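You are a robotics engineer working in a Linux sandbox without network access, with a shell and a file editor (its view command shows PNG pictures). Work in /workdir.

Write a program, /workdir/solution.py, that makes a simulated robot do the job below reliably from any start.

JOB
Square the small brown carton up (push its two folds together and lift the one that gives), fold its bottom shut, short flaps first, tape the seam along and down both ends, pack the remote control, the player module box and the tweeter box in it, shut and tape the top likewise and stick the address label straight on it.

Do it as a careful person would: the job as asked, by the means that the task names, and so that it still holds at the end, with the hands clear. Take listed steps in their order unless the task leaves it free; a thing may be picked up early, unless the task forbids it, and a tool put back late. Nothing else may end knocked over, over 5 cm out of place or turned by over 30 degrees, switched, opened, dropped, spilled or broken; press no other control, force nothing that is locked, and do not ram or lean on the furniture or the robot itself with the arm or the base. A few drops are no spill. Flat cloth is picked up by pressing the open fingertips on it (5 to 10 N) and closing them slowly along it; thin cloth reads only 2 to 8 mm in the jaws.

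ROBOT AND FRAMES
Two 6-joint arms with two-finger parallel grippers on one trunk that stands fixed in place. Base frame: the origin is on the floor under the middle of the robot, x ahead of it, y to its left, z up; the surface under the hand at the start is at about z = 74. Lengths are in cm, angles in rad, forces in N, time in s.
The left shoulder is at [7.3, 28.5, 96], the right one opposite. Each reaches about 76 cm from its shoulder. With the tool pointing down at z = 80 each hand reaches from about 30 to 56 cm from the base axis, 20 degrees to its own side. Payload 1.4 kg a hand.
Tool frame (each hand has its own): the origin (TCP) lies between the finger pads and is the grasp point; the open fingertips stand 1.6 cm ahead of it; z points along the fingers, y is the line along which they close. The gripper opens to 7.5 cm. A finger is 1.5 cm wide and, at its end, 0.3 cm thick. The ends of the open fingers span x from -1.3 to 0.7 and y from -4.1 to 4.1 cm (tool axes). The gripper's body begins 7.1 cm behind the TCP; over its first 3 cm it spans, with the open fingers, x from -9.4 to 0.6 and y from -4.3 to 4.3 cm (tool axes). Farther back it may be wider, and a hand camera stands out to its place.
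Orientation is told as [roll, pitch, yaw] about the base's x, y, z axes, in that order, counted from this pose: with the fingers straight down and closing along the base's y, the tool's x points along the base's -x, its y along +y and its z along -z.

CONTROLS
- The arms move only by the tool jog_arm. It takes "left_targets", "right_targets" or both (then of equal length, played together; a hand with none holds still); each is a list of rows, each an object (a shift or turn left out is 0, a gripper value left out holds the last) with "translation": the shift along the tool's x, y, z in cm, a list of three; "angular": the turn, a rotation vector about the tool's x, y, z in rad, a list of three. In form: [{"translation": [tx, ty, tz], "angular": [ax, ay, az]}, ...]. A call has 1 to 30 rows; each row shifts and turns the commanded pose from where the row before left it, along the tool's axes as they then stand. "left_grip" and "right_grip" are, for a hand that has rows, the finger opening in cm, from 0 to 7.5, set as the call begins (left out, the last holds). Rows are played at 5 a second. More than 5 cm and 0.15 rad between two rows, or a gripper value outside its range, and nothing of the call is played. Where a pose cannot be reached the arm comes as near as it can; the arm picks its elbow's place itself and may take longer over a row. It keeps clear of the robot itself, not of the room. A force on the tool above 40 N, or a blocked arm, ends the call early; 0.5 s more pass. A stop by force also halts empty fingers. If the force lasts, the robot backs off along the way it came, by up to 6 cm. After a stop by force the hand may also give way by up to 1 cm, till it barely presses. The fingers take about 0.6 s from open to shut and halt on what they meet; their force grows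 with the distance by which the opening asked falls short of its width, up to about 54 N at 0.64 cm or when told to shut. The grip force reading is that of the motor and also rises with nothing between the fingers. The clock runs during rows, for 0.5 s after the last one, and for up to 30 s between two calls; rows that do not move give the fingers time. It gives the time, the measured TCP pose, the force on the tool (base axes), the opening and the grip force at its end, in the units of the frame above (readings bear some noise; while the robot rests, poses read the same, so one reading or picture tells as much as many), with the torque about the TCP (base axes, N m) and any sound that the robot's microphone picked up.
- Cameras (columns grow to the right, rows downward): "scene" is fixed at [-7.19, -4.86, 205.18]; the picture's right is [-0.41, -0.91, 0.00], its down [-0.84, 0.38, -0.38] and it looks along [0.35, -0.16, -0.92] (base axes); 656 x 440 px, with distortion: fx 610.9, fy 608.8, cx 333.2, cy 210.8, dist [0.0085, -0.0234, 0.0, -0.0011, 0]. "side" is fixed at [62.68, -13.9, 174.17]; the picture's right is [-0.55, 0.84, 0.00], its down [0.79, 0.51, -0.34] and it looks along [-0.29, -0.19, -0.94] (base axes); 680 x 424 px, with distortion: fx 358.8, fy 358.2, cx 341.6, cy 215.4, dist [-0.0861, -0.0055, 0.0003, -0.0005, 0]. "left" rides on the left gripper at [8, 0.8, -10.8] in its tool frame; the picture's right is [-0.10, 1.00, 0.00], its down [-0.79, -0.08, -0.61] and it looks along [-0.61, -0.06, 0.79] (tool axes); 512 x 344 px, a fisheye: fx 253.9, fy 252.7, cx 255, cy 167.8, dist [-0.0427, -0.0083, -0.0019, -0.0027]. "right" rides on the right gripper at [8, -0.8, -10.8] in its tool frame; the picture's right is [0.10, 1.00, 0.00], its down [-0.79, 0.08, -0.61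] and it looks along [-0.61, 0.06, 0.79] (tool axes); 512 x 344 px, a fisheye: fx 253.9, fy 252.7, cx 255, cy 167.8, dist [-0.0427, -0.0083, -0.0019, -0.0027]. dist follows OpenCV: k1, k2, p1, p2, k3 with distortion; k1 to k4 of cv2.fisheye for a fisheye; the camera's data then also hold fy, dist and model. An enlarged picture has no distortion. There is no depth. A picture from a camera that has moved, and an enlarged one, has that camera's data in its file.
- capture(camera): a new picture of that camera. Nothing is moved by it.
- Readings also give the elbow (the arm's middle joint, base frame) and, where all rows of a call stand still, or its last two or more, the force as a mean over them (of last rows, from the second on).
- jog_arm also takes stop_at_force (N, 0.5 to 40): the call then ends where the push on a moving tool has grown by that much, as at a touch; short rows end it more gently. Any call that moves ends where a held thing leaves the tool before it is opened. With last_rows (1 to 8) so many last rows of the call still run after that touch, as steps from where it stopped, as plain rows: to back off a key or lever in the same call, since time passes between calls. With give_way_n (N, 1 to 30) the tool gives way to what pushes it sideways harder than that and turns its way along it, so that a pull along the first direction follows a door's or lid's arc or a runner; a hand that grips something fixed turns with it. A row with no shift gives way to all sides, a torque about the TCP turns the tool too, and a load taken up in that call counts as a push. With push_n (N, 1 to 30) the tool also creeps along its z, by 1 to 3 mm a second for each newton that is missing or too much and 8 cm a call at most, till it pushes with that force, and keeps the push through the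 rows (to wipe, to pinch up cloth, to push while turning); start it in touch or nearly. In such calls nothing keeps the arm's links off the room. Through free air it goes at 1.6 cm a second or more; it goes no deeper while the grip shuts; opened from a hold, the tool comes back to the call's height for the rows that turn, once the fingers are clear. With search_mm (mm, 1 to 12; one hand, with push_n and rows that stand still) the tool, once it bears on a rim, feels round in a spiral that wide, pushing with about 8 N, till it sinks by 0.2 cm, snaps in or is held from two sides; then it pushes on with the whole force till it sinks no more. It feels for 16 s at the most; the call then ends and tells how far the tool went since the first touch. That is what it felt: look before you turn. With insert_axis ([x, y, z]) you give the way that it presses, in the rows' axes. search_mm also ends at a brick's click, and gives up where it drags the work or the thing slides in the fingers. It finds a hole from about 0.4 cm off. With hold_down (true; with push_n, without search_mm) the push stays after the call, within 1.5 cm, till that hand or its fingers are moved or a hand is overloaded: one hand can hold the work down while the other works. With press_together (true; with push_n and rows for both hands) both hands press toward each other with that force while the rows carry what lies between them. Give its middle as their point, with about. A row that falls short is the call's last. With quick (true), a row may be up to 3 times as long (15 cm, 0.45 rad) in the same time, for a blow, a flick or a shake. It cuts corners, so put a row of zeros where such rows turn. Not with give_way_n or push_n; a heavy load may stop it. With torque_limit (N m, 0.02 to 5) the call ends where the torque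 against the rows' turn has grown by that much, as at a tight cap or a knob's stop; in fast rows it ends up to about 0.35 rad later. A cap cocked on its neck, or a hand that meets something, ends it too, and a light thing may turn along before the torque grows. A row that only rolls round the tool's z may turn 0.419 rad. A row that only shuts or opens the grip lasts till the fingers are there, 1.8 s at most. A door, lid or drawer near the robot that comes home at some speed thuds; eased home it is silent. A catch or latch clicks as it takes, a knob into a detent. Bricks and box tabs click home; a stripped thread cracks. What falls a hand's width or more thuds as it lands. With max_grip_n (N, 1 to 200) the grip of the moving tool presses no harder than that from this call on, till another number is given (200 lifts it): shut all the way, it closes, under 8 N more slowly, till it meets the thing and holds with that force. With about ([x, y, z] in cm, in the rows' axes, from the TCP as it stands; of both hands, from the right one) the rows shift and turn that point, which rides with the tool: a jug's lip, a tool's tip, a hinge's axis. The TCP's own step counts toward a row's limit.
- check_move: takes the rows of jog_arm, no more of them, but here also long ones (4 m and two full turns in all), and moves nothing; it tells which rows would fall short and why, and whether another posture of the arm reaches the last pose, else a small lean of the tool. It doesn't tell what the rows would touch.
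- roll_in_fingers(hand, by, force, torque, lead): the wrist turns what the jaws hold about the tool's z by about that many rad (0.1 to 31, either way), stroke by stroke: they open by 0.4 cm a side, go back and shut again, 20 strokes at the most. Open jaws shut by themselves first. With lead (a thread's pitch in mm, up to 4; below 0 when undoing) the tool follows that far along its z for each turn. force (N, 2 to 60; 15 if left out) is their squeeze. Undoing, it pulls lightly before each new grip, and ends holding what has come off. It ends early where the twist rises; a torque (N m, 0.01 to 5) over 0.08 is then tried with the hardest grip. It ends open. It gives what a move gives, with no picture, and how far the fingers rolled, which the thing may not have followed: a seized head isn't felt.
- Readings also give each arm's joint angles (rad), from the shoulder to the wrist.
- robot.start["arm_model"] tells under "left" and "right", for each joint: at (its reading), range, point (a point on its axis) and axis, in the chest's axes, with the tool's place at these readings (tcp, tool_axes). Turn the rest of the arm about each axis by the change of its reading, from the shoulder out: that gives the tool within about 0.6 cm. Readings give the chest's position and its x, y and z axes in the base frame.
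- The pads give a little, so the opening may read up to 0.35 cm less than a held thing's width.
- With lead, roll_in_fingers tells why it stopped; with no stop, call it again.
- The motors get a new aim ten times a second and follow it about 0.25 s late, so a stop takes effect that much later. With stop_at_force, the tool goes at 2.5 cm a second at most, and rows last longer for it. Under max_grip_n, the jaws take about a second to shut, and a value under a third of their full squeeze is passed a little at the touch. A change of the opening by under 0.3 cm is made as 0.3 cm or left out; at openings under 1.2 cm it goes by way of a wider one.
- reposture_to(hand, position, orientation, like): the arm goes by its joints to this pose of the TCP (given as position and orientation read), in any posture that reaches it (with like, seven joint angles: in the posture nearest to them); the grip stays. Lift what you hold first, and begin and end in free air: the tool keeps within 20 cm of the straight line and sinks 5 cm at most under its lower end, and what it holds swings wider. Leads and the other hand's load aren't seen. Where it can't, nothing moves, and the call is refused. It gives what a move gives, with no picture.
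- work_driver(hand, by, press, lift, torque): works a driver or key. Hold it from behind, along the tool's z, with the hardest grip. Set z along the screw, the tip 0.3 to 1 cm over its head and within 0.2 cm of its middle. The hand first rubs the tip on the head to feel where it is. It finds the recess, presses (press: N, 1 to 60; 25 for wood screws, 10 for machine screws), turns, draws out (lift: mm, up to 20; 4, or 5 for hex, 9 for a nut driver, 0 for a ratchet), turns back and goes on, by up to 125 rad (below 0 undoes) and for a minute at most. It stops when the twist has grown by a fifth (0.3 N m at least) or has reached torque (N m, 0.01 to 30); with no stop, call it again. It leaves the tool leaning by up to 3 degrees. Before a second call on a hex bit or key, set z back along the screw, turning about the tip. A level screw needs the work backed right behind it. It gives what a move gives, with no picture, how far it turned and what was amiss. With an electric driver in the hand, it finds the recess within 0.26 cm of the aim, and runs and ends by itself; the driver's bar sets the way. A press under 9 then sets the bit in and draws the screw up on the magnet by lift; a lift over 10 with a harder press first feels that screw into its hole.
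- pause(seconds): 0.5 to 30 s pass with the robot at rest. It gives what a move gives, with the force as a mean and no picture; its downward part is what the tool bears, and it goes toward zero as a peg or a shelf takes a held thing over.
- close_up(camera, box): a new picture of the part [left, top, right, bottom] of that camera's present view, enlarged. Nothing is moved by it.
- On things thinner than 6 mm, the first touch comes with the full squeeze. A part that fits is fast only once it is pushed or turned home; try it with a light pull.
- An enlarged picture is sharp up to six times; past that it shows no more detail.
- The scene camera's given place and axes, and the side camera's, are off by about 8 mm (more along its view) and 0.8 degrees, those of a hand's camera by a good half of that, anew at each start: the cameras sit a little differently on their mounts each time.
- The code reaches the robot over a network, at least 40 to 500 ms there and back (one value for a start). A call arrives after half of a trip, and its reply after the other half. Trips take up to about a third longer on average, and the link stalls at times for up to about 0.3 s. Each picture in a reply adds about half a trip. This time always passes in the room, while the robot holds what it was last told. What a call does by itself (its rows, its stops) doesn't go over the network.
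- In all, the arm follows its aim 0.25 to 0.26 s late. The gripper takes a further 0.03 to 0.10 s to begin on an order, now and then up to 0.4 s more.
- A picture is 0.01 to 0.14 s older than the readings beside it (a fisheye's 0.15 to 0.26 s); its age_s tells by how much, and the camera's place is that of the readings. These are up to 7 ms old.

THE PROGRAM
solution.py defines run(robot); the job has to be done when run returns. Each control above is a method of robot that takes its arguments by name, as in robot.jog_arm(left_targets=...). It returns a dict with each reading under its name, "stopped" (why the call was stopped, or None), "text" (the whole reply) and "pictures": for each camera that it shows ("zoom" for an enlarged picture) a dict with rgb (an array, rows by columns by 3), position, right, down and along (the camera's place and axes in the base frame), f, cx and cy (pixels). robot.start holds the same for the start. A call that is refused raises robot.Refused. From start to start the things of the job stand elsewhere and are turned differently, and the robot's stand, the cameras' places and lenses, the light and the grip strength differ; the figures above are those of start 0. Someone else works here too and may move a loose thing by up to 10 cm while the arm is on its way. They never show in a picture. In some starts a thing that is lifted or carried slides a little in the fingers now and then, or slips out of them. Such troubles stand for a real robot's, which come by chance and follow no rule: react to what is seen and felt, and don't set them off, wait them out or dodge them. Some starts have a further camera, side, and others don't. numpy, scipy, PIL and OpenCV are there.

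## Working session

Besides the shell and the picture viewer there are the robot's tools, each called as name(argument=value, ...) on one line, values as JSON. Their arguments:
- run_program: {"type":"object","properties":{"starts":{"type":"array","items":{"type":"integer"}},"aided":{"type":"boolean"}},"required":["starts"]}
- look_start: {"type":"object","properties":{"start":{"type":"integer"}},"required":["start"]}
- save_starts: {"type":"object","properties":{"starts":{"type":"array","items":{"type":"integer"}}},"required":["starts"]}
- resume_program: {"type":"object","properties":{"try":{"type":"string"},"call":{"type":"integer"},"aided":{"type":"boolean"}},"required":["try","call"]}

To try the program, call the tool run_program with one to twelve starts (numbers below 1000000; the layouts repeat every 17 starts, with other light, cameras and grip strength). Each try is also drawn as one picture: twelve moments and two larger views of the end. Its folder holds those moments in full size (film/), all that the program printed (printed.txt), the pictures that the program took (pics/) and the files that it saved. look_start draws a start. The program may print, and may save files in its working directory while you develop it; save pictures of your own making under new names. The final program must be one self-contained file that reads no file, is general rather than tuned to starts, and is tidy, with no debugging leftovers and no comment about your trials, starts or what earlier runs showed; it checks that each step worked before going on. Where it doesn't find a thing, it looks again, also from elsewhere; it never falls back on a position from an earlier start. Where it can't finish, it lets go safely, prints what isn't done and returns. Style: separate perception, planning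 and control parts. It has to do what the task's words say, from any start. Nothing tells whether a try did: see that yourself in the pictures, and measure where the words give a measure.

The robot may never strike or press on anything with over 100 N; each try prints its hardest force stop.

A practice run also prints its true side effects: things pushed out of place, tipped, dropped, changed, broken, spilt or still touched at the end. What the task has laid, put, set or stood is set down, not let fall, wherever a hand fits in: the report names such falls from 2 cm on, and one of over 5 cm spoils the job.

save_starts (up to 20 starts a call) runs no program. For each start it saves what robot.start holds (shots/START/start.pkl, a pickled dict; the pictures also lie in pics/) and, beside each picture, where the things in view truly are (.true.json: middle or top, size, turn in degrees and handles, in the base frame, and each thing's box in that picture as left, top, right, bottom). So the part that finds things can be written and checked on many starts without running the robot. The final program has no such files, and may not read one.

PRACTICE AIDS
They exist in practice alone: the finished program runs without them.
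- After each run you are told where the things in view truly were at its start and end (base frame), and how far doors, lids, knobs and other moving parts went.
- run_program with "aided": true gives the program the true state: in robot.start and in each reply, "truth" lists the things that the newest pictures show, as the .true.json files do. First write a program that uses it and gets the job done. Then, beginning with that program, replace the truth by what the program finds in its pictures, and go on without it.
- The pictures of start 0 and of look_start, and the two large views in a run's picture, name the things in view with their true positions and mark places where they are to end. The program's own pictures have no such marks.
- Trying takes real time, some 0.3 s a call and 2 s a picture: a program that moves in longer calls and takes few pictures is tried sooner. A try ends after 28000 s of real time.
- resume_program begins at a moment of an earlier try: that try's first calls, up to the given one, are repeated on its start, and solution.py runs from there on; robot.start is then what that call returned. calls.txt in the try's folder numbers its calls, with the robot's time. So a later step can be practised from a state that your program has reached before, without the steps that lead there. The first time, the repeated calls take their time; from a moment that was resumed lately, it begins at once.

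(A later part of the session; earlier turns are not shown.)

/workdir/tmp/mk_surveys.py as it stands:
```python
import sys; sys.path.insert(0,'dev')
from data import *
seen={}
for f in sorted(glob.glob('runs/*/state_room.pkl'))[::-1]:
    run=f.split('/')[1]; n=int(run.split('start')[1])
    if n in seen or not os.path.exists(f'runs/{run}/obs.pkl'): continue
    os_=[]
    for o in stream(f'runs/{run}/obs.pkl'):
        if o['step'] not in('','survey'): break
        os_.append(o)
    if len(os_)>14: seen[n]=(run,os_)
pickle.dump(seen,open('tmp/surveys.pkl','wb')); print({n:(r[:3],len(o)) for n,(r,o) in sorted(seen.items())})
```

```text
truly, at the start (base frame, cm): small brown carton middle [29.0, -20.1, 74.2], turned -108.0 degrees; remote control middle [52.7, -26.6, 74.9], turned 166.0 degrees; small brown carton inside top [25.0, -18.8, 81.3], turned -108.0 degrees; player module box middle [52.0, -10.0, 75.4], turned 14.0 degrees; tweeter box middle [40.9, -7.2, 75.8], turned -176.0 degrees; address label middle [69.0, -8.2, 81.5], turned -141.0 degrees; small brown carton back top flap middle [32.6, -36.0, 75.1], turned to 0.0 degrees (shut 90.0, open 0.0); small brown carton back wall middle [24.6, -33.4, 75.1], turned to 178.0 degrees (shut 90.0, open 0.0); small brown carton front top flap middle [36.9, -22.7, 74.2], turned to 0.0 degrees (shut 90.0, open 0.0); small brown carton left top flap middle [37.5, -19.7, 74.8], turned to 0.0 degrees (shut 90.0, open 0.0); small brown carton left wall middle [29.9, -17.2, 74.8], turned to 2.0 degrees (shut 90.0, open 0.0); small brown carton left bottom flap middle [22.3, -14.7, 74.8], turned to 0.0 degrees (shut 90.0, open 0.0); small brown carton back bottom flap middle [16.6, -30.7, 75.1], turned to 0.0 degrees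 (shut 90.0, open 0.0); small brown carton front bottom flap middle [21.0, -17.5, 74.2], turned to 0.0 degrees (shut 90.0, open 0.0); red tape gun middle [14.3, -51.4, 76.9], turned -26.0 degrees; carton leaflet middle [56.1, -52.1, 87.3], turned -128.0 degrees
truly, at the end (base frame, cm): small brown carton middle [49.2, -15.0, 79.0], turned -93.0 degrees; address label middle [38.6, -14.8, 84.0], turned 177.0 degrees; small brown carton back top flap middle [38.4, -14.4, 83.8], turned to 90.3 degrees (shut 90.0, open 0.0); small brown carton right top flap middle [41.6, -21.2, 83.4], turned to 90.0 degrees (shut 90.0, open 0.0); small brown carton front top flap middle [45.6, -14.8, 83.8], turned to 90.3 degrees (shut 90.0, open 0.0); small brown carton back wall middle [34.8, -14.2, 79.0], turned to 90.1 degrees (shut 90.0, open 0.0); small brown carton left top flap middle [42.4, -8.0, 83.4], turned to 90.0 degrees (shut 90.0, open 0.0); small brown carton right wall middle [41.4, -24.8, 79.0], turned to 89.9 degrees (shut 90.0, open 0.0); small brown carton left wall middle [42.6, -4.4, 79.0], turned to 89.9 degrees (shut 90.0, open 0.0); red tape gun middle [14.1, -52.4, 76.9], turned -16.0 degrees; carton leaflet middle [56.1, -52.1, 87.3], turned -128.0 degrees
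truly, parts that move: small brown carton back top flap turns from 90 (shut) to 0 (open) degrees: 0 at the start, -12 to 90.4 on the way, 90.3 at the end; small brown carton back wall turns from 90 (shut) to 0 (open) degrees: 178 at the start, 45 to 178 on the way, 90.1 at the end; small brown carton front top flap turns from 90 (shut) to 0 (open) degrees: 0 at the start, 0 to 90.3 on the way, 90.3 at the end; small brown carton left top flap turns from 90 (shut) to 0 (open) degrees: 0 at the start, 0 to 116.1 on the way, 90 at the end; small brown carton left wall turns from 90 (shut) to 0 (open) degrees: 2 at the start, 2 to 135 on the way, 89.9 at the end; small brown carton left bottom flap turns from 90 (shut) to 0 (open) degrees: 0 at the start, 0 to 120.7 on the way, 89.7 at the end; small brown carton back bottom flap turns from 90 (shut) to 0 (open) degrees: 0 at the start, -10.5 to 90.4 on the way, 90 at the end; small brown carton front bottom flap turns from 90 (shut) to 0 (open) degrees: 0 at the start, -0.7 to 90.4 on the way, 90 at the end

start 65: the program ran to its end; ended at 1351 s after 1023 calls; force stops 0; side effects: none; picture: runs/074_start65/film.png
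truly, at the start (base frame, cm): remote control middle [44.6, -6.1, 74.9], turned 78.0 degrees; small brown carton inside top [34.0, -22.9, 81.3], turned -165.0 degrees; player module box middle [53.2, 6.9, 75.4], turned 43.0 degrees; tweeter box middle [56.1, -20.3, 75.8], turned 43.0 degrees; address label middle [67.5, -22.5, 81.5], turned -108.0 degrees; small brown carton back top flap middle [23.8, -38.7, 75.1], turned to 0.0 degrees (shut 90.0, open 0.0); small brown carton front top flap middle [37.3, -35.0, 74.2], turned to 0.0 degrees (shut 90.0, open 0.0); small brown carton left top flap middle [40.1, -33.9, 74.8], turned to 0.0 degrees (shut 90.0, open 0.0); small brown carton right top flap middle [20.8, -39.1, 74.4], turned to -0.0 degrees (shut 90.0, open 0.0); small brown carton back wall middle [21.6, -30.6, 75.1], turned to 178.0 degrees (shut 90.0, open 0.0); small brown carton left wall middle [38.0, -26.1, 74.8], turned to 2.0 degrees (shut 90.0, open 0.0); carton leaflet middle [52.1, -55.7, 87.3], turned -130.0 degrees; small brown carton right wall middle [18.7, -31.4, 74.4], turned to 2.0 degrees (shut 90.0, open 0.0); small brown carton left bottom flap middle [35.9, -18.4, 74.8], turned to 0.0 degrees (shut 90.0, open 0.0); small brown carton front bottom flap middle [32.9, -18.9, 74.2], turned to 0.0 degrees (shut 90.0, open 0.0); small brown carton back bottom flap middle [19.4, -22.5, 75.1], turned to 0.0 degrees (shut 90.0, open 0.0)
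truly, at the end (base frame, cm): small brown carton middle [40.5, -19.9, 79.0], turned -97.0 degrees; address label middle [36.7, -19.9, 84.0], turned -8.0 degrees; small brown carton back top flap middle [29.8, -18.6, 83.8], turned to 90.3 degrees (shut 90.0, open 0.0); small brown carton right top flap middle [32.5, -25.6, 83.4], turned to 90.0 degrees (shut 90.0, open 0.0); small brown carton front top flap middle [37.0, -19.5, 83.8], turned to 90.3 degrees (shut 90.0, open 0.0); small brown carton back wall middle [26.3, -18.1, 79.0], turned to 90.2 degrees (shut 90.0, open 0.0); small brown carton left top flap middle [34.2, -12.5, 83.4], turned to 90.0 degrees (shut 90.0, open 0.0); small brown carton right wall middle [32.1, -29.1, 79.0], turned to 89.8 degrees (shut 90.0, open 0.0); small brown carton left wall middle [34.7, -8.9, 79.0], turned to 89.8 degrees (shut 90.0, open 0.0); small brown carton back bottom flap middle [29.8, -18.6, 74.2], turned to 90.0 degrees (shut 90.0, open 0.0); small brown carton front bottom flap middle [37.0, -19.5, 74.2], turned to 90.0 degrees (shut 90.0, open 0.0)
truly, parts that move: small brown carton back top flap turns from 90 (shut) to 0 (open) degrees: 0 at the start, -13.1 to 90.4 on the way, 90.3 at the end; small brown carton front top flap turns from 90 (shut) to 0 (open) degrees: 0 at the start, -0.8 to 90.4 on the way, 90.3 at the end; small brown carton left top flap turns from 90 (shut) to 0 (open) degrees: 0 at the start, 0 to 118.2 on the way, 90 at the end; small brown carton right top flap turns from 90 (shut) to 0 (open) degrees: -0 at the start, -0.1 to 115.4 on the way, 90 at the end; small brown carton back wall turns from 90 (shut) to 0 (open) degrees: 178 at the start, 45 to 178 on the way, 90.2 at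 the end; small brown carton left wall turns from 90 (shut) to 0 (open) degrees: 2 at the start, 2 to 135 on the way, 89.8 at the end; small brown carton right wall turns from 90 (shut) to 0 (open) degrees: 2 at the start, 2 to 135 on the way, 89.8 at the end; small brown carton left bottom flap turns from 90 (shut) to 0 (open) degrees: 0 at the start, 0 to 125.4 on the way, 89.7 at the end

start 67: the program ran to its end; ended at 1396 s after 1088 calls; force stops 2, the hardest at 40 N; side effects: none; picture: runs/074_start67/film.png
truly, at the start (base frame, cm): remote control middle [40.1, -1.9, 74.9], turned 40.0 degrees; small brown carton inside top [34.9, -20.3, 81.3], turned -136.0 degrees; player module box middle [53.9, 10.1, 75.4], turned 80.0 degrees; tweeter box middle [48.0, 0.9, 75.8], turned 153.0 degrees; address label middle [60.7, -3.6, 81.5], turned -117.0 degrees; small brown carton front top flap middle [43.6, -29.3, 74.2], turned to 0.0 degrees (shut 90.0, open 0.0); small brown carton left top flap middle [45.5, -26.9, 74.8], turned to 0.0 degrees (shut 90.0, open 0.0); small brown carton left wall middle [39.9, -21.2, 74.8], turned to 2.0 degrees (shut 90.0, open 0.0); carton leaflet middle [51.7, -44.9, 87.3], turned -139.0 degrees; small brown carton back top flap middle [33.6, -39.1, 75.1], turned to 0.0 degrees (shut 90.0, open 0.0); small brown carton back wall middle [27.8, -33.1, 75.1], turned to 178.0 degrees (shut 90.0, open 0.0); small brown carton left bottom flap middle [34.4, -15.5, 74.8], turned to 0.0 degrees (shut 90.0, open 0.0); small brown carton front bottom flap middle [31.9, -17.3, 74.2], turned to 0.0 degrees (shut 90.0, open 0.0); small brown carton back bottom flap middle [21.9, -27.1, 75.1], turned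 to 0.0 degrees (shut 90.0, open 0.0); small brown carton right bottom flap middle [20.0, -29.5, 74.4], turned to -0.0 degrees (shut 90.0, open 0.0); label feeder middle [63.6, -5.1, 77.7], turned -117.0 degrees
truly, at the end (base frame, cm): small brown carton middle [49.3, -12.1, 79.0], turned -91.0 degrees; address label middle [38.7, -11.9, 84.0], turned -179.0 degrees; small brown carton back top flap middle [38.5, -12.0, 83.8], turned to 90.3 degrees (shut 90.0, open 0.0); small brown carton right top flap middle [42.0, -18.7, 83.4], turned to 90.0 degrees (shut 90.0, open 0.0); small brown carton front top flap middle [45.7, -12.0, 83.8], turned to 90.3 degrees (shut 90.0, open 0.0); small brown carton back wall middle [34.9, -12.0, 79.0], turned to 90.3 degrees (shut 90.0, open 0.0); small brown carton left top flap middle [42.1, -5.4, 83.4], turned to 90.0 degrees (shut 90.0, open 0.0); small brown carton right wall middle [42.0, -22.2, 79.0], turned to 89.7 degrees (shut 90.0, open 0.0); small brown carton left wall middle [42.2, -1.9, 79.0], turned to 89.7 degrees (shut 90.0, open 0.0); carton leaflet middle [51.7, -44.9, 87.3], turned -139.0 degrees; label feeder middle [63.6, -5.1, 77.7], turned -117.0 degrees
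truly, parts that move: small brown carton front top flap turns from 90 (shut) to 0 (open) degrees: 0 at the start, -1.1 to 90.4 on the way, 90.3 at the end; small brown carton left top flap turns from 90 (shut) to 0 (open) degrees: 0 at the start, -0.1 to 117.3 on the way, 90 at the end; small brown carton left wall turns from 90 (shut) to 0 (open) degrees: 2 at the start, 2 to 135 on the way, 89.7 at the end; small brown carton back top flap turns from 90 (shut) to 0 (open) degrees: 0 at the start, -11.8 to 90.4 on the way, 90.3 at the end; small brown carton back wall turns from 90 (shut) to 0 (open) degrees: 178 at the start, 45 to 178 on the way, 90.3 at the end; small brown carton left bottom flap turns from 90 (shut) to 0 (open) degrees: 0 at the start, 0 to 125.4 on the way, 89.7 at the end; small brown carton front bottom flap turns from 90 (shut) to 0 (open) degrees: 0 at the start, -1.5 to 90.4 on the way, 90 at the end; small brown carton back bottom flap turns from 90 (shut) to 0 (open) degrees: 0 at the start, -12.2 to 90.4 on the way, 90 at the end

start 64: the program ran to its end; ended at 1223 s after 958 calls; force stops 0; side effects: none; picture: runs/074_start64/film.png
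truly, at the start (base frame, cm): remote control middle [49.3, -3.3, 74.9], turned 35.0 degrees; small brown carton inside top [38.9, -20.3, 81.3], turned -116.0 degrees; player module box middle [54.9, 6.9, 75.4], turned 176.0 degrees; tweeter box middle [67.2, 10.1, 75.8], turned -76.0 degrees; address label middle [70.3, -0.8, 81.5], turned -118.0 degrees; small brown carton left bottom flap middle [36.8, -15.9, 74.8], turned to 0.0 degrees (shut 90.0, open 0.0); small brown carton front bottom flap middle [35.2, -18.5, 74.2], turned to 0.0 degrees (shut 90.0, open 0.0); small brown carton left wall middle [44.0, -19.4, 74.8], turned to 2.0 degrees (shut 90.0, open 0.0); small brown carton back bottom flap middle [29.1, -31.1, 75.1], turned to 0.0 degrees (shut 90.0, open 0.0); small brown carton back wall middle [36.6, -34.7, 75.1], turned to 178.0 degrees (shut 90.0, open 0.0); small brown carton left top flap middle [51.2, -22.9, 74.8], turned to 0.0 degrees (shut 90.0, open 0.0); small brown carton front top flap middle [50.3, -25.8, 74.2], turned to 0.0 degrees (shut 90.0, open 0.0); small brown carton back top flap middle [44.2, -38.4, 75.1], turned to 0.0 degrees (shut 90.0, open 0.0); red tape gun middle [17.7, -51.4, 76.9], turned -17.0 degrees; carton leaflet middle [52.1, -55.2, 87.3], turned -125.0 degrees
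truly, at the end (base frame, cm): small brown carton middle [47.1, -16.4, 79.0], turned -96.0 degrees; address label middle [36.3, -15.1, 84.0], turned 175.0 degrees; small brown carton back top flap middle [36.3, -15.4, 83.8], turned to 90.3 degrees (shut 90.0, open 0.0); small brown carton right top flap middle [39.2, -22.3, 83.4], turned to 90.0 degrees (shut 90.0, open 0.0); small brown carton front top flap middle [43.5, -16.0, 83.8], turned to 90.3 degrees (shut 90.0, open 0.0); small brown carton back wall middle [32.7, -15.0, 79.0], turned to 90.6 degrees (shut 90.0, open 0.0); small brown carton left top flap middle [40.6, -9.1, 83.4], turned to 90.0 degrees (shut 90.0, open 0.0); small brown carton right wall middle [38.8, -25.8, 79.0], turned to 89.4 degrees (shut 90.0, open 0.0); small brown carton left wall middle [40.9, -5.5, 79.0], turned to 89.4 degrees (shut 90.0, open 0.0); red tape gun middle [18.1, -51.9, 76.9], turned -7.0 degrees
truly, parts that move: small brown carton left bottom flap turns from 90 (shut) to 0 (open) degrees: 0 at the start, 0 to 123.5 on the way, 89.7 at the end; small brown carton front bottom flap turns from 90 (shut) to 0 (open) degrees: 0 at the start, -0.5 to 90.4 on the way, 90 at the end; small brown carton left wall turns from 90 (shut) to 0 (open) degrees: 2 at the start, 2 to 135 on the way, 89.4 at the end; small brown carton back bottom flap turns from 90 (shut) to 0 (open) degrees: 0 at the start, -12.1 to 90.4 on the way, 90 at the end; small brown carton back wall turns from 90 (shut) to 0 (open) degrees: 178 at the start, 45 to 178 on the way, 90.6 at the end; small brown carton left top flap turns from 90 (shut) to 0 (open) degrees: 0 at the start, 0 to 115 on the way, 90 at the end; small brown carton front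 top flap turns from 90 (shut) to 0 (open) degrees: 0 at the start, -1.3 to 90.4 on the way, 90.3 at the end; small brown carton back top flap turns from 90 (shut) to 0 (open) degrees: 0 at the start, -12.5 to 90.3 on the way, 90.3 at the end

start 52: the program ran to its end; ended at 1552 s after 997 calls; force stops 0; side effects: none; picture: runs/074_start52/film.png
truly, at the start (base frame, cm): remote control middle [50.0, -16.0, 74.9], turned -176.0 degrees; small brown carton inside top [29.7, -10.9, 81.3], turned -137.0 degrees; player module box middle [51.9, 10.0, 75.4], turned -178.0 degrees; tweeter box middle [55.0, -4.6, 75.8], turned 89.0 degrees; address label middle [65.9, -10.6, 81.5], turned -131.0 degrees; small brown carton front top flap middle [38.3, -20.1, 74.2], turned to 0.0 degrees (shut 90.0, open 0.0); small brown carton left top flap middle [40.3, -17.7, 74.8], turned to 0.0 degrees (shut 90.0, open 0.0); small brown carton back top flap middle [28.1, -29.6, 75.1], turned to 0.0 degrees (shut 90.0, open 0.0); small brown carton left wall middle [34.8, -11.9, 74.8], turned to 2.0 degrees (shut 90.0, open 0.0); small brown carton back wall middle [22.4, -23.5, 75.1], turned to 178.0 degrees (shut 90.0, open 0.0); small brown carton front bottom flap middle [26.9, -7.8, 74.2], turned to 0.0 degrees (shut 90.0, open 0.0); small brown carton left bottom flap middle [29.4, -6.1, 74.8], turned to 0.0 degrees (shut 90.0, open 0.0); small brown carton back bottom flap middle [16.7, -17.4, 75.1], turned to 0.0 degrees (shut 90.0, open 0.0); carton leaflet middle [52.9, -49.6, 87.3], turned -133.0 degrees; label feeder middle [68.4, -12.8, 77.7], turned -131.0 degrees
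truly, at the end (base frame, cm): small brown carton middle [47.2, -14.0, 79.0], turned -93.0 degrees; address label middle [36.7, -13.0, 84.0], turned 179.0 degrees; small brown carton back top flap middle [36.4, -13.8, 83.8], turned to 90.3 degrees (shut 90.0, open 0.0); small brown carton right top flap middle [39.6, -20.4, 83.4], turned to 90.0 degrees (shut 90.0, open 0.0); small brown carton front top flap middle [43.6, -13.8, 83.8], turned to 90.3 degrees (shut 90.0, open 0.0); small brown carton back wall middle [32.8, -13.6, 79.0], turned to 91.1 degrees (shut 90.0, open 0.0); small brown carton left top flap middle [40.3, -7.2, 83.4], turned to 90.0 degrees (shut 90.0, open 0.0); small brown carton right wall middle [39.5, -24.0, 79.0], turned to 88.9 degrees (shut 90.0, open 0.0); small brown carton left wall middle [40.4, -3.6, 79.0], turned to 88.9 degrees (shut 90.0, open 0.0); carton leaflet middle [52.9, -49.6, 87.3], turned -133.0 degrees
truly, parts that move: small brown carton front top flap turns from 90 (shut) to 0 (open) degrees: 0 at the start, -1.2 to 90.3 on the way, 90.3 at the end; small brown carton left top flap turns from 90 (shut) to 0 (open) degrees: 0 at the start, 0 to 116.7 on the way, 90 at the end; small brown carton back top flap turns from 90 (shut) to 0 (open) degrees: 0 at the start, -12.1 to 90.4 on the way, 90.3 at the end; small brown carton left wall turns from 90 (shut) to 0 (open) degrees: 2 at the start, 2 to 135 on the way, 88.9 at the end; small brown carton back wall turns from 90 (shut) to 0 (open) degrees: 178 at the start, 45 to 178 on the way, 91.1 at the end; small brown carton front bottom flap turns from 90 (shut) to 0 (open) degrees: 0 at the start, -0.2 to 90.3 on the way, 90 at the end; small brown carton left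 bottom flap turns from 90 (shut) to 0 (open) degrees: 0 at the start, 0 to 123.3 on the way, 89.7 at the end; small brown carton back bottom flap turns from 90 (shut) to 0 (open) degrees: 0 at the start, -11.8 to 90.3 on the way, 90 at the end

start 54: the program ran to its end; ended at 1292 s after 1010 calls; force stops 0; side effects: none; picture: runs/074_start54/film.png
truly, at the start (base frame, cm): small brown carton middle [31.3, -29.7, 74.2], turned -128.0 degrees; remote control middle [50.2, -2.2, 74.9], turned 154.0 degrees; small brown carton inside top [28.0, -27.2, 81.3], turned -128.0 degrees; player module box middle [51.5, -24.2, 75.4], turned -39.0 degrees; tweeter box middle [37.8, -10.9, 75.8], turned -35.0 degrees; address label middle [62.4, -16.9, 81.5], turned -120.0 degrees; small brown carton back wall middle [22.8, -40.8, 75.1], turned to 178.0 degrees (shut 90.0, open 0.0); small brown carton left wall middle [33.1, -27.3, 74.8], turned to 2.0 degrees (shut 90.0, open 0.0); small brown carton left bottom flap middle [26.8, -22.5, 74.8], turned to 0.0 degrees (shut 90.0, open 0.0); small brown carton front bottom flap middle [24.6, -24.6, 74.2], turned to 0.0 degrees (shut 90.0, open 0.0); small brown carton back bottom flap middle [16.1, -35.7, 75.1], turned to 0.0 degrees (shut 90.0, open 0.0); small brown carton left top flap middle [39.5, -32.2, 74.8], turned to 0.0 degrees (shut 90.0, open 0.0); small brown carton front top flap middle [37.9, -34.8, 74.2], turned to 0.0 degrees (shut 90.0, open 0.0); small brown carton back top flap middle [29.4, -45.9, 75.1], turned to 0.0 degrees (shut 90.0, open 0.0); carton leaflet middle [55.5, -58.3, 87.3], turned -134.0 degrees
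truly, at the end (base frame, cm): small brown carton middle [40.3, -26.8, 79.0], turned -100.0 degrees; address label middle [36.2, -26.6, 84.0], turned 171.0 degrees; small brown carton back top flap middle [29.6, -25.5, 83.8], turned to 90.3 degrees (shut 90.0, open 0.0); small brown carton right top flap middle [32.0, -32.4, 83.4], turned to 90.0 degrees (shut 90.0, open 0.0); small brown carton front top flap middle [36.8, -26.2, 83.8], turned to 90.3 degrees (shut 90.0, open 0.0); small brown carton back wall middle [26.1, -24.9, 79.0], turned to 92.1 degrees (shut 90.0, open 0.0); small brown carton left top flap middle [34.4, -19.4, 83.4], turned to 90.0 degrees (shut 90.0, open 0.0); small brown carton right wall middle [31.5, -35.9, 79.0], turned to 87.9 degrees (shut 90.0, open 0.0); small brown carton left wall middle [34.9, -15.8, 79.0], turned to 87.9 degrees (shut 90.0, open 0.0)
truly, parts that move: small brown carton back wall turns from 90 (shut) to 0 (open) degrees: 178 at the start, 45 to 178 on the way, 92.1 at the end; small brown carton left wall turns from 90 (shut) to 0 (open) degrees: 2 at the start, 2 to 135 on the way, 87.9 at the end; small brown carton left bottom flap turns from 90 (shut) to 0 (open) degrees: 0 at the start, 0 to 130.4 on the way, 89.7 at the end; small brown carton front bottom flap turns from 90 (shut) to 0 (open) degrees: 0 at the start, -0.5 to 90.3 on the way, 90 at the end; small brown carton back bottom flap turns from 90 (shut) to 0 (open) degrees: 0 at the start, -11.3 to 90.4 on the way, 90 at the end; small brown carton left top flap turns from 90 (shut) to 0 (open) degrees: 0 at the start, 0 to 117.2 on the way, 90 at the end; small brown carton front top flap turns from 90 (shut) to 0 (open) degrees: 0 at the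 start, -0.4 to 90.4 on the way, 90.3 at the end; small brown carton back top flap turns from 90 (shut) to 0 (open) degrees: 0 at the start, -11.9 to 90.4 on the way, 90.3 at the end

start 56: the program ran to its end; ended at 2158 s after 1487 calls; force stops 1, the hardest at 55 N; side effects: none; picture: runs/074_start56/film.png
truly, at the start (base frame, cm): remote control middle [47.7, -1.6, 74.9], turned 30.0 degrees; small brown carton inside top [29.1, -7.1, 81.3], turned -149.0 degrees; player module box middle [47.4, 18.5, 75.4], turned -122.0 degrees; tweeter box middle [51.8, 6.8, 75.8], turned -21.0 degrees; address label middle [66.7, 1.8, 81.5], turned -153.0 degrees; small brown carton left wall middle [33.9, -9.1, 74.8], turned to 2.0 degrees (shut 90.0, open 0.0); small brown carton left top flap middle [38.0, -16.0, 74.8], turned to 0.0 degrees (shut 90.0, open 0.0); small brown carton front top flap middle [35.6, -17.8, 74.2], turned to 0.0 degrees (shut 90.0, open 0.0); small brown carton left bottom flap middle [29.7, -2.3, 74.8], turned to 0.0 degrees (shut 90.0, open 0.0); small brown carton front bottom flap middle [27.0, -3.5, 74.2], turned to 0.0 degrees (shut 90.0, open 0.0); small brown carton back wall middle [19.3, -17.9, 75.1], turned to 178.0 degrees (shut 90.0, open 0.0); small brown carton back top flap middle [23.7, -25.1, 75.1], turned to 0.0 degrees (shut 90.0, open 0.0); small brown carton back bottom flap middle [15.0, -10.7, 75.1], turned to 0.0 degrees (shut 90.0, open 0.0); carton leaflet middle [50.0, -35.8, 87.3], turned -128.0 degrees; label feeder middle [68.2, -1.1, 77.7], turned -153.0 degrees
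truly, at the end (base frame, cm): small brown carton middle [47.0, 7.9, 79.0], turned -96.0 degrees; address label middle [66.8, 2.1, 81.5], turned -152.0 degrees; red tape gun middle [9.3, -88.5, 76.9], turned 8.0 degrees; rubber seal middle [-13.2, -64.7, 74.4], turned -130.0 degrees
truly, parts that move: small brown carton left wall turns from 90 (shut) to 0 (open) degrees: 2 at the start, 2 to 135 on the way, 89.5 at the end; small brown carton left top flap turns from 90 (shut) to 0 (open) degrees: 0 at the start, 0 to 122.2 on the way, 90 at the end; small brown carton front top flap turns from 90 (shut) to 0 (open) degrees: 0 at the start, -0.4 to 90.4 on the way, 90.3 at the end; small brown carton left bottom flap turns from 90 (shut) to 0 (open) degrees: 0 at the start, 0 to 128.9 on the way, 89.7 at the end; small brown carton front bottom flap turns from 90 (shut) to 0 (open) degrees: 0 at the start, -1.1 to 90.4 on the way, 90 at the end; small brown carton back wall turns from 90 (shut) to 0 (open) degrees: 178 at the start, 45 to 178 on the way, 90.5 at the end; small brown carton back top flap turns from 90 (shut) to 0 (open) degrees: 0 at the start, -12.9 to 90.3 on the way, 90.3 at the end; small brown carton back bottom flap turns from 90 (shut) to 0 (open) degrees: 0 at the start, -12.7 to 90.3 on the way, 90 at the end

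start 57: the program ran to its end; ended at 358 s after 227 calls; force stops 0; side effects: none; picture: runs/074_start57/film.png
truly, at the start (base frame, cm): remote control middle [55.9, -9.8, 74.9], turned -47.0 degrees; small brown carton inside top [43.1, -30.1, 81.3], turned -144.0 degrees; player module box middle [51.8, -1.0, 75.4], turned 76.0 degrees; tweeter box middle [69.8, -5.8, 75.8], turned -41.0 degrees; address label middle [60.3, -17.1, 81.5], turned -156.0 degrees; small brown carton back bottom flap middle [29.3, -34.8, 75.1], turned to 0.0 degrees (shut 90.0, open 0.0); small brown carton right bottom flap middle [27.1, -36.9, 74.4], turned to -0.0 degrees (shut 90.0, open 0.0); small brown carton back wall middle [34.2, -41.7, 75.1], turned to 178.0 degrees (shut 90.0, open 0.0); small brown carton right wall middle [31.7, -43.4, 74.4], turned to 2.0 degrees (shut 90.0, open 0.0); small brown carton front bottom flap middle [40.7, -26.7, 74.2], turned to 0.0 degrees (shut 90.0, open 0.0); small brown carton left bottom flap middle [43.4, -25.3, 74.8], turned to 0.0 degrees (shut 90.0, open 0.0); small brown carton left wall middle [48.0, -31.8, 74.8], turned to 2.0 degrees (shut 90.0, open 0.0); small brown carton back top flap middle [39.0, -48.5, 75.1], turned to 0.0 degrees (shut 90.0, open 0.0); small brown carton right top flap middle [36.4, -49.9, 74.4], turned to -0.0 degrees (shut 90.0, open 0.0); small brown carton front top flap middle [50.4, -40.3, 74.2], turned to 0.0 degrees (shut 90.0, open 0.0); small brown carton left top flap middle [52.7, -38.3, 74.8], turned to 0.0 degrees (shut 90.0, open 0.0)
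truly, at the end (base frame, cm): remote control middle [55.9, -9.8, 74.9], turned -47.0 degrees; small brown carton inside top [43.1, -30.1, 81.3], turned -144.0 degrees; player module box middle [51.8, -1.0, 75.4], turned 76.0 degrees; tweeter box middle [69.8, -5.8, 75.8], turned -41.0 degrees; address label middle [60.3, -17.1, 81.5], turned -156.0 degrees; red tape gun middle [9.7, -53.8, 76.9], turned -66.0 degrees; label feeder middle [61.6, -20.1, 77.7], turned -156.0 degrees; small brown carton left bottom flap middle [43.4, -25.3, 74.8], turned to 0.0 degrees (shut 90.0, open 0.0); small brown carton front bottom flap middle [40.7, -26.7, 74.2], turned to 0.0 degrees (shut 90.0, open 0.0); small brown carton left wall middle [48.0, -31.8, 74.8], turned to 2.0 degrees (shut 90.0, open 0.0); small brown carton right wall middle [31.7, -43.4, 74.4], turned to 2.0 degrees (shut 90.0, open 0.0); small brown carton back bottom flap middle [29.3, -34.8, 75.1], turned to 0.0 degrees (shut 90.0, open 0.0); small brown carton back wall middle [34.2, -41.7, 75.1], turned to 178.0 degrees (shut 90.0, open 0.0); small brown carton right top flap middle [36.4, -49.9, 74.4], turned to -0.0 degrees (shut 90.0, open 0.0); small brown carton left top flap middle [52.7, -38.3, 74.8], turned to 0.0 degrees (shut 90.0, open 0.0); small brown carton back top flap middle [39.0, -48.5, 75.1], turned to 0.0 degrees (shut 90.0, open 0.0)
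truly, parts that move: small brown carton back bottom flap turns from 90 (shut) to 0 (open) degrees: 0 at the start, 0 to 0 on the way, 0 at the end; small brown carton right bottom flap turns from 90 (shut) to 0 (open) degrees: -0 at the start, -0 to -0 on the way, -0 at the end; small brown carton back wall turns from 90 (shut) to 0 (open) degrees: 178 at the start, 178 to 178 on the way, 178 at the end; small brown carton right wall turns from 90 (shut) to 0 (open) degrees: 2 at the start, 2 to 2 on the way, 2 at the end; small brown carton front bottom flap turns from 90 (shut) to 0 (open) degrees: 0 at the start, 0 to 0 on the way, 0 at the end; small brown carton left bottom flap turns from 90 (shut) to 0 (open) degrees: 0 at the start, 0 to 0 on the way, 0 at the end; small brown carton left wall turns from 90 (shut) to 0 (open) degrees: 2 at the start, 2 to 2 on the way, 2 at the end; small brown carton back top flap turns from 90 (shut) to 0 (open) degrees: 0 at the start, 0 to 0 on the way, 0 at the end

start 59: the program ran to its end; ended at 1260 s after 996 calls; force stops 0; side effects: none; picture: runs/074_start59/film.png
truly, at the start (base frame, cm): remote control middle [42.3, 6.7, 74.9], turned 12.0 degrees; small brown carton inside top [33.4, -24.7, 81.3], turned -150.0 degrees; player module box middle [31.7, -5.5, 75.4], turned -50.0 degrees; tweeter box middle [48.3, -6.5, 75.8], turned -124.0 degrees; address label middle [56.2, -11.2, 81.5], turned -117.0 degrees; small brown carton back top flap middle [27.5, -42.6, 75.1], turned to 0.0 degrees (shut 90.0, open 0.0); small brown carton front top flap middle [39.6, -35.7, 74.2], turned to 0.0 degrees (shut 90.0, open 0.0); carton leaflet middle [43.5, -59.0, 87.3], turned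 -128.0 degrees; small brown carton right top flap middle [24.7, -43.7, 74.4], turned to -0.0 degrees (shut 90.0, open 0.0); small brown carton left top flap middle [42.0, -33.8, 74.8], turned to 0.0 degrees (shut 90.0, open 0.0); small brown carton back wall middle [23.3, -35.3, 75.1], turned to 178.0 degrees (shut 90.0, open 0.0); small brown carton right wall middle [20.7, -36.8, 74.4], turned to 2.0 degrees (shut 90.0, open 0.0); small brown carton left wall middle [38.1, -26.9, 74.8], turned to 2.0 degrees (shut 90.0, open 0.0); small brown carton back bottom flap middle [19.2, -28.0, 75.1], turned to 0.0 degrees (shut 90.0, open 0.0); small brown carton left bottom flap middle [34.1, -19.9, 74.8], turned to 0.0 degrees (shut 90.0, open 0.0); small brown carton front bottom flap middle [31.3, -21.1, 74.2], turned to 0.0 degrees (shut 90.0, open 0.0)
truly, at the end (base frame, cm): small brown carton middle [45.2, -22.4, 79.0], turned -92.0 degrees; address label middle [34.7, -21.5, 84.0], turned 180.0 degrees; small brown carton back top flap middle [34.4, -21.9, 83.8], turned to 90.3 degrees (shut 90.0, open 0.0); small brown carton right top flap middle [37.8, -28.7, 83.4], turned to 90.0 degrees (shut 90.0, open 0.0); small brown carton front top flap middle [41.7, -22.2, 83.8], turned to 90.3 degrees (shut 90.0, open 0.0); small brown carton left top flap middle [38.3, -15.5, 83.4], turned to 90.0 degrees (shut 90.0, open 0.0); small brown carton back wall middle [30.9, -21.8, 79.0], turned to 90.2 degrees (shut 90.0, open 0.0); small brown carton right wall middle [37.6, -32.3, 79.0], turned to 89.8 degrees (shut 90.0, open 0.0); small brown carton left wall middle [38.5, -11.9, 79.0], turned to 89.8 degrees (shut 90.0, open 0.0); label feeder middle [59.1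, -12.7, 77.7], turned -118.0 degrees; carton leaflet middle [43.5, -59.0, 87.3], turned -128.0 degrees; red tape gun middle [6.1, -53.7, 76.9], turned -4.0 degrees
truly, parts that move: small brown carton back top flap turns from 90 (shut) to 0 (open) degrees: 0 at the start, -11.3 to 90.4 on the way, 90.3 at the end; small brown carton front top flap turns from 90 (shut) to 0 (open) degrees: 0 at the start, -1.1 to 90.3 on the way, 90.3 at the end; small brown carton right top flap turns from 90 (shut) to 0 (open) degrees: -0 at the start, -0.1 to 107.6 on the way, 90 at the end; small brown carton left top flap turns from 90 (shut) to 0 (open) degrees: 0 at the start, 0 to 117.5 on the way, 90 at the end; small brown carton back wall turns from 90 (shut) to 0 (open) degrees: 178 at the start, 45 to 178 on the way, 90.2 at the end; small brown carton right wall turns from 90 (shut) to 0 (open) degrees: 2 at the start, 2 to 135 on the way, 89.8 at the end; small brown carton left wall turns from 90 (shut) to 0 (open) degrees: 2 at the start, 2 to 135 on the way, 89.8 at the end; small brown carton back bottom flap turns from 90 (shut) to 0 (open) degrees: 0 at the start, -10.5 to 90.4 on the way, 90 at the end
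```

```bash
cd /workdir; for s in 57 15 66 56; do echo "#### $s"; cut -c1-170 runs/074_start$s/log.txt | egrep -v " (fit |held|done|lineup|displace|see )" | uniq -f1 | tail -32; done
```

```text
#### 57
0 == survey t=0 cpu=1
29 TROUBLE the views of the carton do not agree survey:2681
227 FAIL RuntimeError dev patience persist:3284
227 == fail t=354 cpu=35
#### 15
0 == survey t=0 cpu=1
29 == room t=43 cpu=10
31 siding play l [30 -4] [42 9] 0s
49 siding twee r [42 -5] [-3 -75] 0s
75 siding remo r [37 -14] [57 -33] 0s
112 == square t=256 cpu=71
142 == up1 t=311 cpu=74
173 == seal1 t=392 cpu=98
335 == about1 t=671 cpu=121
374 == seal2 t=742 cpu=127
447 == up2 t=880 cpu=136
449 tight up2 carto lower -0.73 l:self:ready0@30
456 TEXT right: row 5 (row 5: meets the robot's body; short by 0.5 cm and 0.052 rad)
457 TEXT right: row 1 (row 1: meets the robot's body; short by 1.1 cm and 0.07 rad)
458 TEXT right: row 1 (row 1: meets the robot's body; short by 1.5 cm and 0.122 rad)
459 TEXT right: row 1 (row 1: meets the robot's body; short by 1.0 cm and 0.07 rad)
462 TEXT right: row 1 (row 1: meets the robot's body; short by 2.0 cm and 0.14 rad)
463 TEXT right: row 1 (row 1: meets the robot's body; short by 1.3 cm and 0.087 rad)
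481 TEXT right: row 1 (row 1: meets the robot's body; short by 1.2 cm and 0.087 rad)
482 TEXT right: row 1 (row 1: meets the robot's body; short by 1.3 cm and 0.087 rad)
491 TROUBLE a hand does not reach its aim _jog:2424 _jog:2424 _jog:2424 _jog:2424 _jog:2421 _give_up:2429
501 tight up2 carto lower -0.33 r:self:pinch2@30
508 TEXT right: row 7 (row 7: meets the robot's body; short by 0.6 cm and 0.052 rad)
509 TEXT right: row 1 (row 1: meets the robot's body; short by 1.1 cm and 0.087 rad)
510 TEXT right: row 1 (row 1: meets the robot's body; short by 0.8 cm and 0.07 rad)
543 TROUBLE a hand does not reach its aim _jog:2424 _jog:2424 _jog:2424 _jog:2424 _jog:2421 _give_up:2429
553 TROUBLE the hands have no room at the carton stand_up:2899 lay_down:2886 approach:2477
569 TEXT right: row 2 (row 2: joint 6 at its end (1 is at the shoulder); short by 1.0 cm and 0.052 rad)
571 TROUBLE the hands have no room at the carton stand_up:2899 lay_down:2886 approach:2477
577 FAIL RuntimeError dev patience persist:3284
577 == fail t=1047 cpu=144
#### 66
0 == survey t=0 cpu=1
29 == room t=32 cpu=10
31 siding play r [30 -4] [-3 -75] 0s
53 siding twee l [42 -6] [39 12] 0s
71 siding remo r [37 -14] [54 -33] 0s
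107 == square t=175 cpu=67
116 TEXT stop 6 (right hand): the force on the tool passed its limit at 40 N
138 == up1 t=219 cpu=70
170 == seal1 t=288 cpu=95
193 judge 0.41 0.41 [-0.3 -0.2 0.2]
299 TROUBLE a move was stopped play:2506 move:2277 _move:2354 _play:2395 _jog:2412 _give_up:2429
392 == about1 t=563 cpu=142
431 == seal2 t=615 cpu=149
506 == up2 t=717 cpu=161
538 judge 0.52 [-0.5 -0.5 0.4]
538 == pack1 t=764 cpu=164
592 == pack2 t=818 cpu=171
641 == pack3 t=868 cpu=177
663 siding twee l [39 12] [39 8] 1s
718 == seal3 t=948 cpu=193
867 == about2 t=1128 cpu=211
881 TROUBLE the hands have no room at the carton turn_about:2970 slide:2938 approach:2477
911 FAIL RuntimeError dev patience persist:3284
911 == fail t=1167 cpu=215
#### 56
156 == up1 t=263 cpu=65
174 judge 0.41 0.41 [-0.1 -0.1 -0.4]
174 == seal1 t=291 cpu=74
180 judge 0.41 0.41 [-0.1 -0.1 -0.3]
202 judge 0.38 0.38 0.48 [-0.1 -0.1 -0.2]
337 judge 0.17 0.63 [-0.1 -0.1 -0.6]
417 == about1 t=664 cpu=160
456 == seal2 t=716 cpu=167
531 == up2 t=824 cpu=177
564 == pack1 t=875 cpu=181
621 == pack2 t=940 cpu=194
641 siding play r [3 -72] [1 -68] 0s
697 == pack3 t=1017 cpu=205
711 siding twee l [54 21] [35 10] 1s
772 == seal3 t=1098 cpu=217
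912 judge 0.17 0.63 [-0.1 -0.1 -0.7]
987 judge 0.13 0.63 [-0.1 -0.1 -0.6]
1042 TEXT stop 5 (right hand): the arm was blocked
1042 TROUBLE a move was stopped play:2506 move:2277 _move:2354 _play:2395 _jog:2412 _give_up:2429
1123 judge 0.15 0.63 [-0 -0.1 -0.6]
1166 TROUBLE a move was stopped play:2506 move:2277 _move:2354 _play:2395 _jog:2412 _give_up:2429
1248 == about2 t=1806 cpu=336
1287 == seal4 t=1856 cpu=342
1357 judge 0.17 0.66 [-0.2 0 0.1]
1426 TROUBLE a move was stopped go_to:2502 travel:2559 follow:2317 _play:2395 _jog:2412 _give_up:2429
1436 judge 0.15 0.67 [-0.1 -0 -0.3]
1451 TROUBLE there is no place with enough room seal:3139 ready_gun:3077 righting_place:2176 best_place:2000
1486 TEXT left: row 7 (row 7: meets the other arm; short by 1.2 cm and 0.017 rad)
1487 TEXT left: row 1 (row 1: meets the other arm; short by 2.6 cm and 0.052 rad)
1487 TROUBLE a hand does not reach its aim travel:2559 follow:2317 _play:2395 _jog:2424 _jog:2421 _give_up:2429
1487 FAIL RuntimeError dev patience persist:3284
1487 == fail t=2158 cpu=412
```

```bash
cd /workdir && cat src/g1_survey.py; cat runs/074_start57/log.txt | head -12; cat dev/calall.py; grep -n "^def \|^class " src/c*.py src/b_models.py | cut -c5-120
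```

```text
# =============================================================================
# The job: finding the things and calibrating the arms
# =============================================================================

def survey(work):
    world, eyes, arms, calibration = work.world, work.eyes, work.arms, work.calibration
    find_table(world, list(eyes.first.values()))
    world.carton = Carton(0, 0, 0, shear=FLAT).placed(world.table @ shift(52, 20))
    work.seek('carton', list(eyes.first.values()))
    target, pictures = origin(world.carton.foot), []
    for hand in HANDS * 5:
        earlier = np.array([picture.joints[hand] for picture in pictures] + [arms.joints(hand)])

        def novelty(joints):
            return 2 * np.minimum(norm((joints[:, None] - earlier) * [1, 1, 1, 1.5, 1.5, .7]).min(1), 1.5)

        work.travel({hand: work.view(hand, target, 32, novelty)}, {hand: WIDE_OPEN})
        pictures += eyes.take(hand)
    around = work.look_around()
    for hand in HANDS:
        find_mount(calibration, [picture for picture in pictures + around if picture.camera == hand])
    if not calibrate(world, calibration, eyes.zoom(target, 26) + pictures):
        raise Trouble('the views of the carton do not agree')
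    pictures = around + pictures[-4:]
    for picture in pictures:
        picture.place(calibration)
    find_table(world, pictures + list(eyes.first.values()))
    if 'leaflet' in world.places:
        recognise(world, 'leaflet', around, calibration)
    for name in (GUN, 'label', *BERTHS):
        work.seek(name, pictures)
    world.clutter = find_clutter(world, pictures)
    work.gun_home = work.gun_stand = world.places[GUN]
0 == survey t=0 cpu=1
29 TROUBLE the views of the carton do not agree survey:2681
62 TROUBLE the views of the carton do not agree survey:2681
95 TROUBLE the views of the carton do not agree survey:2681
128 TROUBLE the views of the carton do not agree survey:2681
161 TROUBLE the views of the carton do not agree survey:2681
194 TROUBLE the views of the carton do not agree survey:2681
227 TROUBLE the views of the carton do not agree survey:2681
227 FAIL RuntimeError dev patience persist:3284
227 == fail t=354 cpu=35
"""calibration offline on all recorded surveys (tmp/mk_surveys.py)"""
import sys; sys.path.insert(0,'/workdir/tmp')
from fm import *
from multiprocessing import Pool
S=pickle.load(open('/workdir/tmp/surveys.pkl','rb'))
def one(n):
    run,os_=S[n]; cal=Calibration(); ps=pics(os_,cal); w=pickle.load(open(f'/workdir/runs/{run}/state_room.pkl','rb'))[1].world; T=true_flat(n)
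    w.places={k:v for k,v in w.places.items() if k=='leaflet'}; w.clutter=Boxes(); w.lost=set(); c0=w.carton
    hp=[p for p in ps if p.camera in HANDS and p.n>0][:12]
    for h in HANDS: find_mount(cal,[p for p in hp if p.camera==h])
    ok=calibrate(w,cal,[p for p in ps if p.camera not in HANDS and p.n>0][sum(p.n==0 for p in ps)-2:][:sum(p.n==0 for p in ps)-2]+hp[:10]); c=w.carton; z=cal.surveyed/Calibration.DOUBT
    return f"{n} {ok:d} {np.array([c.x-T.x,c.y-T.y,np.degrees(c.yaw-T.yaw)])} was {np.hypot(c0.x-T.x,c0.y-T.y):.1f} max {abs(z).max():.1f}@{abs(z).argmax()}".replace('  ',' ')
with Pool(2) as p: print('; '.join(p.map(one,sorted(S))))
c1_pictures.py:7:class Calibration:
c1_pictures.py:35:def read_pose(readings, hand):
c1_pictures.py:41:def read_joints(readings, hand):
c1_pictures.py:45:def log_colours(rgb):
c1_pictures.py:51:def table_colour(colours):
c1_pictures.py:60:def peak(values):
c1_pictures.py:79:def likeness(colours, kind):
c1_pictures.py:87:class Picture:
c1_pictures.py:152:def pick(image, pixels):
c2_search.py:11:class Overview:
c2_search.py:67:def patch(length, width, middle=vec()):
c2_search.py:72:def rim(length, width, middle=vec(), breadth=2.):
c2_search.py:78:def ring(inner, outer, middle):
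c2_search.py:83:def goods_pattern(colour, length, width, height):
c2_search.py:87:def carton_pattern(carton):
c2_search.py:96:def gun_pattern(rest):
c3_fit.py:16:class Model:
c3_fit.py:24:class Estimate:
c3_fit.py:48:def leading(certainty, count):
c3_fit.py:53:def contours(boxes, eye):
c3_fit.py:70:class Outline:
c3_fit.py:107:def align(slopes, offsets, strengths, centre, certainty, blur):
c3_fit.py:136:def fit(model, pictures, prior, obstacles=Boxes(), start=None):
c3_fit.py:172:def dark_shape(pictures, outline):
c3_fit.py:184:def find_mount(calibration, pictures):
c4_eyes.py:10:class Eyes:
c4_eyes.py:40:class World:
c5_things.py:7:def gun_shape(pose):
c5_things.py:13:def screens(name, foot):
c5_things.py:29:def find_table(world, pictures):
c5_things.py:40:def find_clutter(world, pictures):
c5_things.py:49:def search(world, name, patterns, yaws, pictures, within):
c5_things.py:59:def recognise(world, name, pictures, calibration, within=0.):
c5_things.py:81:def guesses(world, name, pictures, within):
c5_things.py:94:def fit_thing(world, name, guess, doubt, pictures, calibration):
c5_things.py:102:def find_carton(world, states, pictures, calibration, within=0.):
c5_things.py:123:def fit_carton(world, carton, pictures, calibration, doubt=1.3):
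c5_things.py:136:def tape_at(spots, carton, pictures):
c5_things.py:149:def shows_tape(carton, pictures):
c5_things.py:155:def read_flaps(world, pictures):
c5_things.py:174:def shows_packed(carton, name, pictures):
c5_things.py:181:def fit_label(world, expected, droop, pictures, calibration):
c5_things.py:193:def calibrate(world, calibration, pictures):
c5_things.py:212:def fit_held(name, held, picture, calibration):
c5_things.py:227:def fit_carried(world, name, expected, pictures, calibration):
b_models.py:47:def bearing(hand, point):
b_models.py:52:def link_poses(hand, joints):
b_models.py:60:def tool_pose(hand, joints):
b_models.py:64:def solve_joints(hand, pose, least_elbow=0.):
b_models.py:82:def wrench_at(pose, point, force):
b_models.py:88:def deflection(hand, joints, wrench):
b_models.py:96:def place_balls(pose, balls):
b_models.py:101:class Arm:
b_models.py:140:def ball_gaps(some, others):
b_models.py:147:def posture(yaw=0., tilt=0., lean=0.):
b_models.py:152:def tip_at(point, postures, tool_point=TIP):
b_models.py:157:def touch(point, normal, postures, tool_point=TIP):
b_models.py:178:class Carton:
b_models.py:262:def symmetries(name):
b_models.py:284:def rest_of(name, place):
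b_models.py:288:def footing(name, place):
b_models.py:293:def standing(foot, size):
b_models.py:298:def on_table(x, y, yaw):
b_models.py:302:def planar(pose):
b_models.py:306:def bulk(name, foot):
```

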